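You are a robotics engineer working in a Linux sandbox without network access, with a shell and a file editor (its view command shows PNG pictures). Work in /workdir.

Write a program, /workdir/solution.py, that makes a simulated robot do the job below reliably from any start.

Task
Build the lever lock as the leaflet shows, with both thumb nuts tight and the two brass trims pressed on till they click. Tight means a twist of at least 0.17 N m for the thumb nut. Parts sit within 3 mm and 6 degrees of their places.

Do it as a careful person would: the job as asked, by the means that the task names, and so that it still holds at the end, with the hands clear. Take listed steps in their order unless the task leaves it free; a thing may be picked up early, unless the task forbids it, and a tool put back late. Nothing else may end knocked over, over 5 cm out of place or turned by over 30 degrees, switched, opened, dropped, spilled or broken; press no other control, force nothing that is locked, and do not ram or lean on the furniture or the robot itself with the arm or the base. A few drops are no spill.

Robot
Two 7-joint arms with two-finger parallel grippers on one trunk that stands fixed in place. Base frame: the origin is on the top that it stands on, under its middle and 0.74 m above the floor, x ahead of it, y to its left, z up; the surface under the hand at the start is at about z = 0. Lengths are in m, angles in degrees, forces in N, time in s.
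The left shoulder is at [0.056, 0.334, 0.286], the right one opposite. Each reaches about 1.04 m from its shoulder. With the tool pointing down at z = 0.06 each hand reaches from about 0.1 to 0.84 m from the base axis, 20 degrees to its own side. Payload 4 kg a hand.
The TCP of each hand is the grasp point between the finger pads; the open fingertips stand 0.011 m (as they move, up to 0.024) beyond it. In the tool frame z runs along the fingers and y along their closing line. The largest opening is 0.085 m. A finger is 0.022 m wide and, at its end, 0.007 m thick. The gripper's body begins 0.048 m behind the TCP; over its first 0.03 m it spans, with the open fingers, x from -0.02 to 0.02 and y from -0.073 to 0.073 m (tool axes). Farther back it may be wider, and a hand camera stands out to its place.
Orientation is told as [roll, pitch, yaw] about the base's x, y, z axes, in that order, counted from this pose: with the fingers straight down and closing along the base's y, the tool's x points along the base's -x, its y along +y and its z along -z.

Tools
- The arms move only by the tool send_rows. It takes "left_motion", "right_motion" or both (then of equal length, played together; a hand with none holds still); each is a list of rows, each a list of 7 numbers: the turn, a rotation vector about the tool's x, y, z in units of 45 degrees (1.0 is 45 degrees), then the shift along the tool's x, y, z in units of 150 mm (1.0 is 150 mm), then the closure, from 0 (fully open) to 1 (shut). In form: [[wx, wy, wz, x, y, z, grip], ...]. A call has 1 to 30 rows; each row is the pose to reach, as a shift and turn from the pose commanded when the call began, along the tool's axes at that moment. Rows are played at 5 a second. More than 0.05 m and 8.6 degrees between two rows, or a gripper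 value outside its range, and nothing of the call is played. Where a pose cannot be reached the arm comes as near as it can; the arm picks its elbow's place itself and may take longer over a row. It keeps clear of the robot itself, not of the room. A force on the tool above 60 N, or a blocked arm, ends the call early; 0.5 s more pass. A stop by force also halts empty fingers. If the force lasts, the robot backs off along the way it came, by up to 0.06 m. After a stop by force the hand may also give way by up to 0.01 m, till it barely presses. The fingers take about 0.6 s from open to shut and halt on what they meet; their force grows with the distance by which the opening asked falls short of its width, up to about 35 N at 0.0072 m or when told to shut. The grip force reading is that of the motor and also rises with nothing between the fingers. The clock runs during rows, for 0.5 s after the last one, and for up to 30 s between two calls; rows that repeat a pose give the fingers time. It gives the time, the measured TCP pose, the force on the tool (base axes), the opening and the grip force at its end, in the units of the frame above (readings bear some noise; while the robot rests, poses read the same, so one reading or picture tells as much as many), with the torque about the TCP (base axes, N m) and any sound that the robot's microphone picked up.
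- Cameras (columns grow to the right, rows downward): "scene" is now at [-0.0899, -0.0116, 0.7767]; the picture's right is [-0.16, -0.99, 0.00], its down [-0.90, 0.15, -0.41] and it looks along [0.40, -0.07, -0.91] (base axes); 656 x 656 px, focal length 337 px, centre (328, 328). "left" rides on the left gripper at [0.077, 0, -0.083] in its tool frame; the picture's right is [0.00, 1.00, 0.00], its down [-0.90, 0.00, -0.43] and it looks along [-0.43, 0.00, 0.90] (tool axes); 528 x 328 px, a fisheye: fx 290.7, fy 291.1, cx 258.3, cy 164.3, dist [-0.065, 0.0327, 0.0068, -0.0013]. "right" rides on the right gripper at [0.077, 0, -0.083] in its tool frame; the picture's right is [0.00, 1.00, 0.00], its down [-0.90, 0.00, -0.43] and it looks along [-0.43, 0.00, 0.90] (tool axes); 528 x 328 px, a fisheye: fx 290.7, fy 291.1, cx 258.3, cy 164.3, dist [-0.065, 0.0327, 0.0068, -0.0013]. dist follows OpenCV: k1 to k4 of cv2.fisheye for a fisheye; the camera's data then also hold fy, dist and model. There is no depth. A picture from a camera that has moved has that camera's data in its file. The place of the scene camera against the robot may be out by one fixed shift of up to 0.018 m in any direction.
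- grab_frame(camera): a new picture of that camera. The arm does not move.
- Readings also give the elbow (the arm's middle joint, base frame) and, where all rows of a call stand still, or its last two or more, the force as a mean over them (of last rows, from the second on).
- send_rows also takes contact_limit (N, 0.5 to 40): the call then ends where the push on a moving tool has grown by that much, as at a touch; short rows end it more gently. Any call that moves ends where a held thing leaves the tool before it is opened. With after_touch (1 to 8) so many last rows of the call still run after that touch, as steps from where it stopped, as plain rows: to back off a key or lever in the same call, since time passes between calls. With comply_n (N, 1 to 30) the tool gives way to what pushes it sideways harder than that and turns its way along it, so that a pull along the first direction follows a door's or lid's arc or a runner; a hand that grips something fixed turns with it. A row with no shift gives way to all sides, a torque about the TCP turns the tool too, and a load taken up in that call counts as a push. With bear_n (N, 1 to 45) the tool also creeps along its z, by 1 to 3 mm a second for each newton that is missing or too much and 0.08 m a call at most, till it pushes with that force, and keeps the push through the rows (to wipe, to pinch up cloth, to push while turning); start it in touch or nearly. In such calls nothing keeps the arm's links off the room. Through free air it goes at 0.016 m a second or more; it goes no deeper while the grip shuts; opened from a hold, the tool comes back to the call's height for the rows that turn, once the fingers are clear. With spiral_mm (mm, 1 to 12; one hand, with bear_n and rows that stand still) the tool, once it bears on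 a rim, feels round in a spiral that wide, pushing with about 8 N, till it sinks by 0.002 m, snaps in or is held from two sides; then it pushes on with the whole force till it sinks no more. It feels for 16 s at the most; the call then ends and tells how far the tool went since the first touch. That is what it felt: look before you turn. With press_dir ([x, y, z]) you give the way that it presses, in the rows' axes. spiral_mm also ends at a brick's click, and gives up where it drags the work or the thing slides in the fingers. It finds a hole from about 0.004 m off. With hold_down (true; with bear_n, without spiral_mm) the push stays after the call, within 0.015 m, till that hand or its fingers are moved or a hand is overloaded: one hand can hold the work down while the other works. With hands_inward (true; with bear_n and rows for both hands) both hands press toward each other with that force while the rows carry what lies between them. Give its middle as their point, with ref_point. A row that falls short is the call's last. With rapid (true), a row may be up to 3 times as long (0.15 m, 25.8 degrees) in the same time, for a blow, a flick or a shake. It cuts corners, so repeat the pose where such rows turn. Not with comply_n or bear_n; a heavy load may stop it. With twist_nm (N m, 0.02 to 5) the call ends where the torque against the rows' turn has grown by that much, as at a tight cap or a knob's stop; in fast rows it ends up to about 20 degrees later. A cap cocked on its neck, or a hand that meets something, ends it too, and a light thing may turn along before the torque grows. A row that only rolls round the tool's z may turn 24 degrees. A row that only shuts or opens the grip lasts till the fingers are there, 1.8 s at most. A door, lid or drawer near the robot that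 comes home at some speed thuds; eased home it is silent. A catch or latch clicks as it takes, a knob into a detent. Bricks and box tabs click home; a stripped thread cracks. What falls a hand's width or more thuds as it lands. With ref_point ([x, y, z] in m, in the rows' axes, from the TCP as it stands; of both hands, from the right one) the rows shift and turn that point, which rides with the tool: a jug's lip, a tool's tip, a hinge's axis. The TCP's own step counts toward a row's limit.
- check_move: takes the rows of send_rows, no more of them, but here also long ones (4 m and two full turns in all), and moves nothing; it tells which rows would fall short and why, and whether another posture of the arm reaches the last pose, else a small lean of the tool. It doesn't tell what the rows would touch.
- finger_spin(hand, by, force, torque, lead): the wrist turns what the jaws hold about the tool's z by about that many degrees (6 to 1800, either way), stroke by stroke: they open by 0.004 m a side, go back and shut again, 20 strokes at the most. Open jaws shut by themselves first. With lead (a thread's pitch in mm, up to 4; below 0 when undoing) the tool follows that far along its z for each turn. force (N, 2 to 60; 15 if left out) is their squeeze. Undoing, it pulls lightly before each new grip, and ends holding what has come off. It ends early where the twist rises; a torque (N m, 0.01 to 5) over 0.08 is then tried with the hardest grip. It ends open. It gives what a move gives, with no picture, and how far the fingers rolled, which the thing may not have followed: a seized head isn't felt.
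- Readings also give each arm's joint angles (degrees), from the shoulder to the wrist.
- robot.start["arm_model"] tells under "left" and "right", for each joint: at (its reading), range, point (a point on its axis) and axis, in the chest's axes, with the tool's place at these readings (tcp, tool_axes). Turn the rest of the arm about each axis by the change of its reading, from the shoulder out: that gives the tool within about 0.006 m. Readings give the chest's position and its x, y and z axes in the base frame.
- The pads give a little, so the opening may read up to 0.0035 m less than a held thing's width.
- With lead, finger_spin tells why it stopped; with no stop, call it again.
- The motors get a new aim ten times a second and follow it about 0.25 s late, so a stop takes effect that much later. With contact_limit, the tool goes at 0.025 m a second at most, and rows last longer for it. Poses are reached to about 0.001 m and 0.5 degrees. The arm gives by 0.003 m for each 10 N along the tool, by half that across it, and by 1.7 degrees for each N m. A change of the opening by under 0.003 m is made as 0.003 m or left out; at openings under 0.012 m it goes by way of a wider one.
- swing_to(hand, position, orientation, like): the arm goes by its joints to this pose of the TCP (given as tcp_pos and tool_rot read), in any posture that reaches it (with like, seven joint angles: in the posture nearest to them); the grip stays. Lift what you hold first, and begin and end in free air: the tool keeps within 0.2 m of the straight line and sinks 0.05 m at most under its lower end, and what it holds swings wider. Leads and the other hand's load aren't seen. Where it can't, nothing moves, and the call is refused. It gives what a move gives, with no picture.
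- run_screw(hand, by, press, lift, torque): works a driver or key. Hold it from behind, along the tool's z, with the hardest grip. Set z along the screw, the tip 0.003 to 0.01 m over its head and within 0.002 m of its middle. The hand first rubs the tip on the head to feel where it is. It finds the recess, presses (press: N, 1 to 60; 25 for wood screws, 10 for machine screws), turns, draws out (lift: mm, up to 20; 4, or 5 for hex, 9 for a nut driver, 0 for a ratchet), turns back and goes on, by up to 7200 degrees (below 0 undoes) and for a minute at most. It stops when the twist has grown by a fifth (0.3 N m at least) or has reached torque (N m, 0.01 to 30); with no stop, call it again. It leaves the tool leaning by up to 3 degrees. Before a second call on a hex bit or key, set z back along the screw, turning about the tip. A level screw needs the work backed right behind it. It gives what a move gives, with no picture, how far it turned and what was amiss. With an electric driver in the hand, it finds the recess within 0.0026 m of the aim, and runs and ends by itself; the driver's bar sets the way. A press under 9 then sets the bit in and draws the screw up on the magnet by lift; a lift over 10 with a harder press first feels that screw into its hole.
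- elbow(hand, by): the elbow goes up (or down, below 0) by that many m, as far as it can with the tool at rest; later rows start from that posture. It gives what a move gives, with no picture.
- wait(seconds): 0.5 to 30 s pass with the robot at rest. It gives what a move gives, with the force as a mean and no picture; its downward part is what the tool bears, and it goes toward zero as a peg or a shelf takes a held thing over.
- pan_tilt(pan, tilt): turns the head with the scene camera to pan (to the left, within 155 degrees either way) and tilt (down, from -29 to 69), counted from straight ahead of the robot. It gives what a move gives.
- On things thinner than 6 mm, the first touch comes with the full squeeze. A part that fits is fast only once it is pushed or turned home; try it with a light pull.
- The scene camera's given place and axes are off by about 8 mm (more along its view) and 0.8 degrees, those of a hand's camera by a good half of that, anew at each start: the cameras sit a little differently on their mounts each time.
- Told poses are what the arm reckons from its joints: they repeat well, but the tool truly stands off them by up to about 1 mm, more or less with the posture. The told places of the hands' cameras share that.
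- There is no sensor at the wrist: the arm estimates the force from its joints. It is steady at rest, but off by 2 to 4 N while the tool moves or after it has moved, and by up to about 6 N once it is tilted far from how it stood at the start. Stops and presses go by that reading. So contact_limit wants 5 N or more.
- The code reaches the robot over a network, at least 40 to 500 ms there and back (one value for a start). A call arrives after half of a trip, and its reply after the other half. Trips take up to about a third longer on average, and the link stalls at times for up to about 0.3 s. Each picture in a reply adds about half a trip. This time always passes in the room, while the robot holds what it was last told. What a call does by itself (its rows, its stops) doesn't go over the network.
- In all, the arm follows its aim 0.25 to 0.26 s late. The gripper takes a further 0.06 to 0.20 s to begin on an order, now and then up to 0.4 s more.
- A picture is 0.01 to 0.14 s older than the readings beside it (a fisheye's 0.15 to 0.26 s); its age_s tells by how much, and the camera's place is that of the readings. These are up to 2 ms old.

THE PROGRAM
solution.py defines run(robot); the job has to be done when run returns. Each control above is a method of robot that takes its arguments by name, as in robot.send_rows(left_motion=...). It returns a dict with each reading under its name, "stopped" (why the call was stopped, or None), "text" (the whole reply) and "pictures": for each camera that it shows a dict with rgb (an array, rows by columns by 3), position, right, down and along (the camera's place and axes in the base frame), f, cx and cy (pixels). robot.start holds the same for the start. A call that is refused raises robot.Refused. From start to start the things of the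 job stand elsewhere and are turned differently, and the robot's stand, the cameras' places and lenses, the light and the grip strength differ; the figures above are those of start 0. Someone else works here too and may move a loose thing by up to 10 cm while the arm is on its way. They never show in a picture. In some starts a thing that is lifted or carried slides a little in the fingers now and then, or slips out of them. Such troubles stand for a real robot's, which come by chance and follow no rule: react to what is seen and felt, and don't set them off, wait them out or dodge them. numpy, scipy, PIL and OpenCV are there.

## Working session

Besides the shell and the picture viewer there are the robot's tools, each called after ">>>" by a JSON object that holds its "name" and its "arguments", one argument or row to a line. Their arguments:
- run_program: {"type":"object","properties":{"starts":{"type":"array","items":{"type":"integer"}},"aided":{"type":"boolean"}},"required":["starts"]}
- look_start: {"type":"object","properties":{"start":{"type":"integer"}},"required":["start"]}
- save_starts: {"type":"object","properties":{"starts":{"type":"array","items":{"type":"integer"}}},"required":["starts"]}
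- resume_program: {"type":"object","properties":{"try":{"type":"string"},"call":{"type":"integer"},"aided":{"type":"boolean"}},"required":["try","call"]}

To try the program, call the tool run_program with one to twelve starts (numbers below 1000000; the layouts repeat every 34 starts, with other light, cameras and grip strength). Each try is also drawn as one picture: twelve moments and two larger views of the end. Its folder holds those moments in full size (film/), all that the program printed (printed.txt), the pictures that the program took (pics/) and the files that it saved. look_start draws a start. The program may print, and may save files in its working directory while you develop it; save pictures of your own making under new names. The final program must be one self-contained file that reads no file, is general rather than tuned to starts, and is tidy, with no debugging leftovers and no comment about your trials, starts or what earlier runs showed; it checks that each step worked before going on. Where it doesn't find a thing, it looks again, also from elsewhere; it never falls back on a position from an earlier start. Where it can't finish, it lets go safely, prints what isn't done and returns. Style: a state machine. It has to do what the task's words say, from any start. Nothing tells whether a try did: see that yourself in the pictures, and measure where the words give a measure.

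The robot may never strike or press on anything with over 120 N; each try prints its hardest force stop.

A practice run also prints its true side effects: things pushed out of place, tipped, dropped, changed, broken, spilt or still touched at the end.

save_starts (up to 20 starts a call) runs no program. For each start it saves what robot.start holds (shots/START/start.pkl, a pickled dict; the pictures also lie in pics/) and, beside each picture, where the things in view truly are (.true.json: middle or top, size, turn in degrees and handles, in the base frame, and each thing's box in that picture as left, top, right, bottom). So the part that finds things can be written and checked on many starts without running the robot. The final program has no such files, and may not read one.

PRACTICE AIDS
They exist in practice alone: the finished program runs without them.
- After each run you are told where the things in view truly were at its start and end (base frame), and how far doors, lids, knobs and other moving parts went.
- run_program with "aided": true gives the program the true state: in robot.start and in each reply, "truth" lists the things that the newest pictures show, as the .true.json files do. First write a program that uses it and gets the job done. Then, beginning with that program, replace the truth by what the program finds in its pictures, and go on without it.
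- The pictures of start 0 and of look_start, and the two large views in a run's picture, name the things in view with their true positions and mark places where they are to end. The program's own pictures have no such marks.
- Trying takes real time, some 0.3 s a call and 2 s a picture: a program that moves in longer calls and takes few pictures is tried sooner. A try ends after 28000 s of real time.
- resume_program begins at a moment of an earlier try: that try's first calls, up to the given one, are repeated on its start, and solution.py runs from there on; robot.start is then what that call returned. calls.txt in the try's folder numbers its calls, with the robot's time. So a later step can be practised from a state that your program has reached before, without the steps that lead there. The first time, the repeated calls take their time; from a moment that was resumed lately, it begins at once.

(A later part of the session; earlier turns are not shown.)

View /workdir/v/m.png

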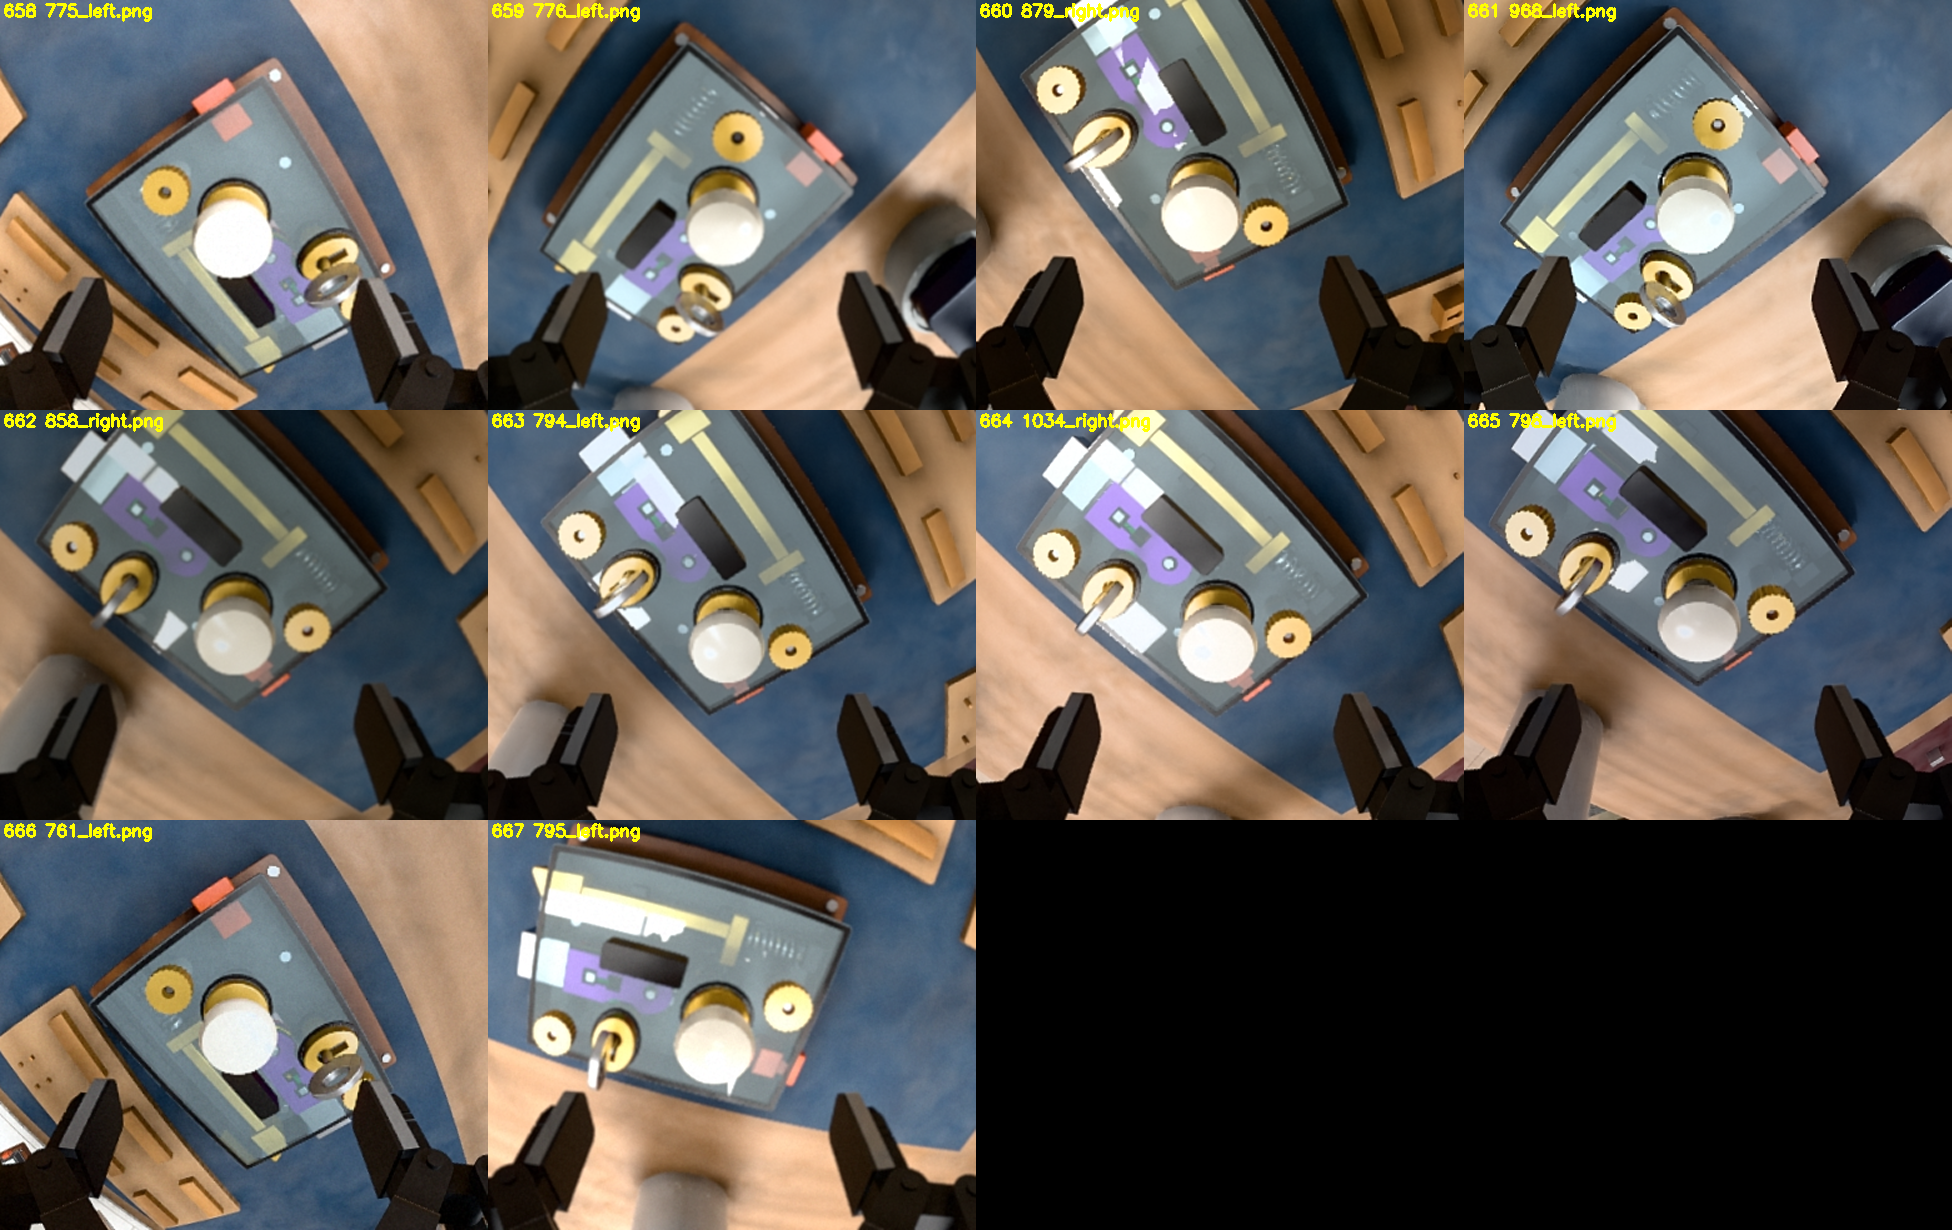

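```bash
cd /workdir; grep -n -E "^(import|from) " solution.py; echo "-- prints"; grep -n "print(" solution.py; echo "-- files, truth, leftovers"; grep -n -i -E "truth|pickle|np\.load|imread|imwrite|[^._a-z]open\(|/workdir|note\(|show\(|todo|debug|trial|earlier run|start [0-9]" solution.py; python -m py_compile solution.py && cmp solution.py dev/final_v14.py && echo "compiles; same file as in the last ten tries"
```

```text
1:import collections
2:import contextlib
3:import functools
4:import heapq
5:import itertools
6:import time
8:import cv2
9:import numpy as np
10:from scipy.ndimage import percentile_filter
11:from scipy.optimize import least_squares
12:from scipy.spatial import ConvexHull, Delaunay
13:from scipy.spatial.distance import cdist
14:from scipy.spatial.transform import Rotation
-- prints
2416:                print(f"{self.kind.name}: {trouble}")
2419:                print(f"{self.kind.name}: {reason}")
2937:        print("Not done:", ", ".join(kind.name for kind, _ in left))
2944:        print("Not done: " + ", ".join(self.flaws) if self.flaws else "The lock is built.")
-- files, truth, leftovers
1834:    def open(self, opening=WIDE):
compiles; same file as in the last ten tries
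```

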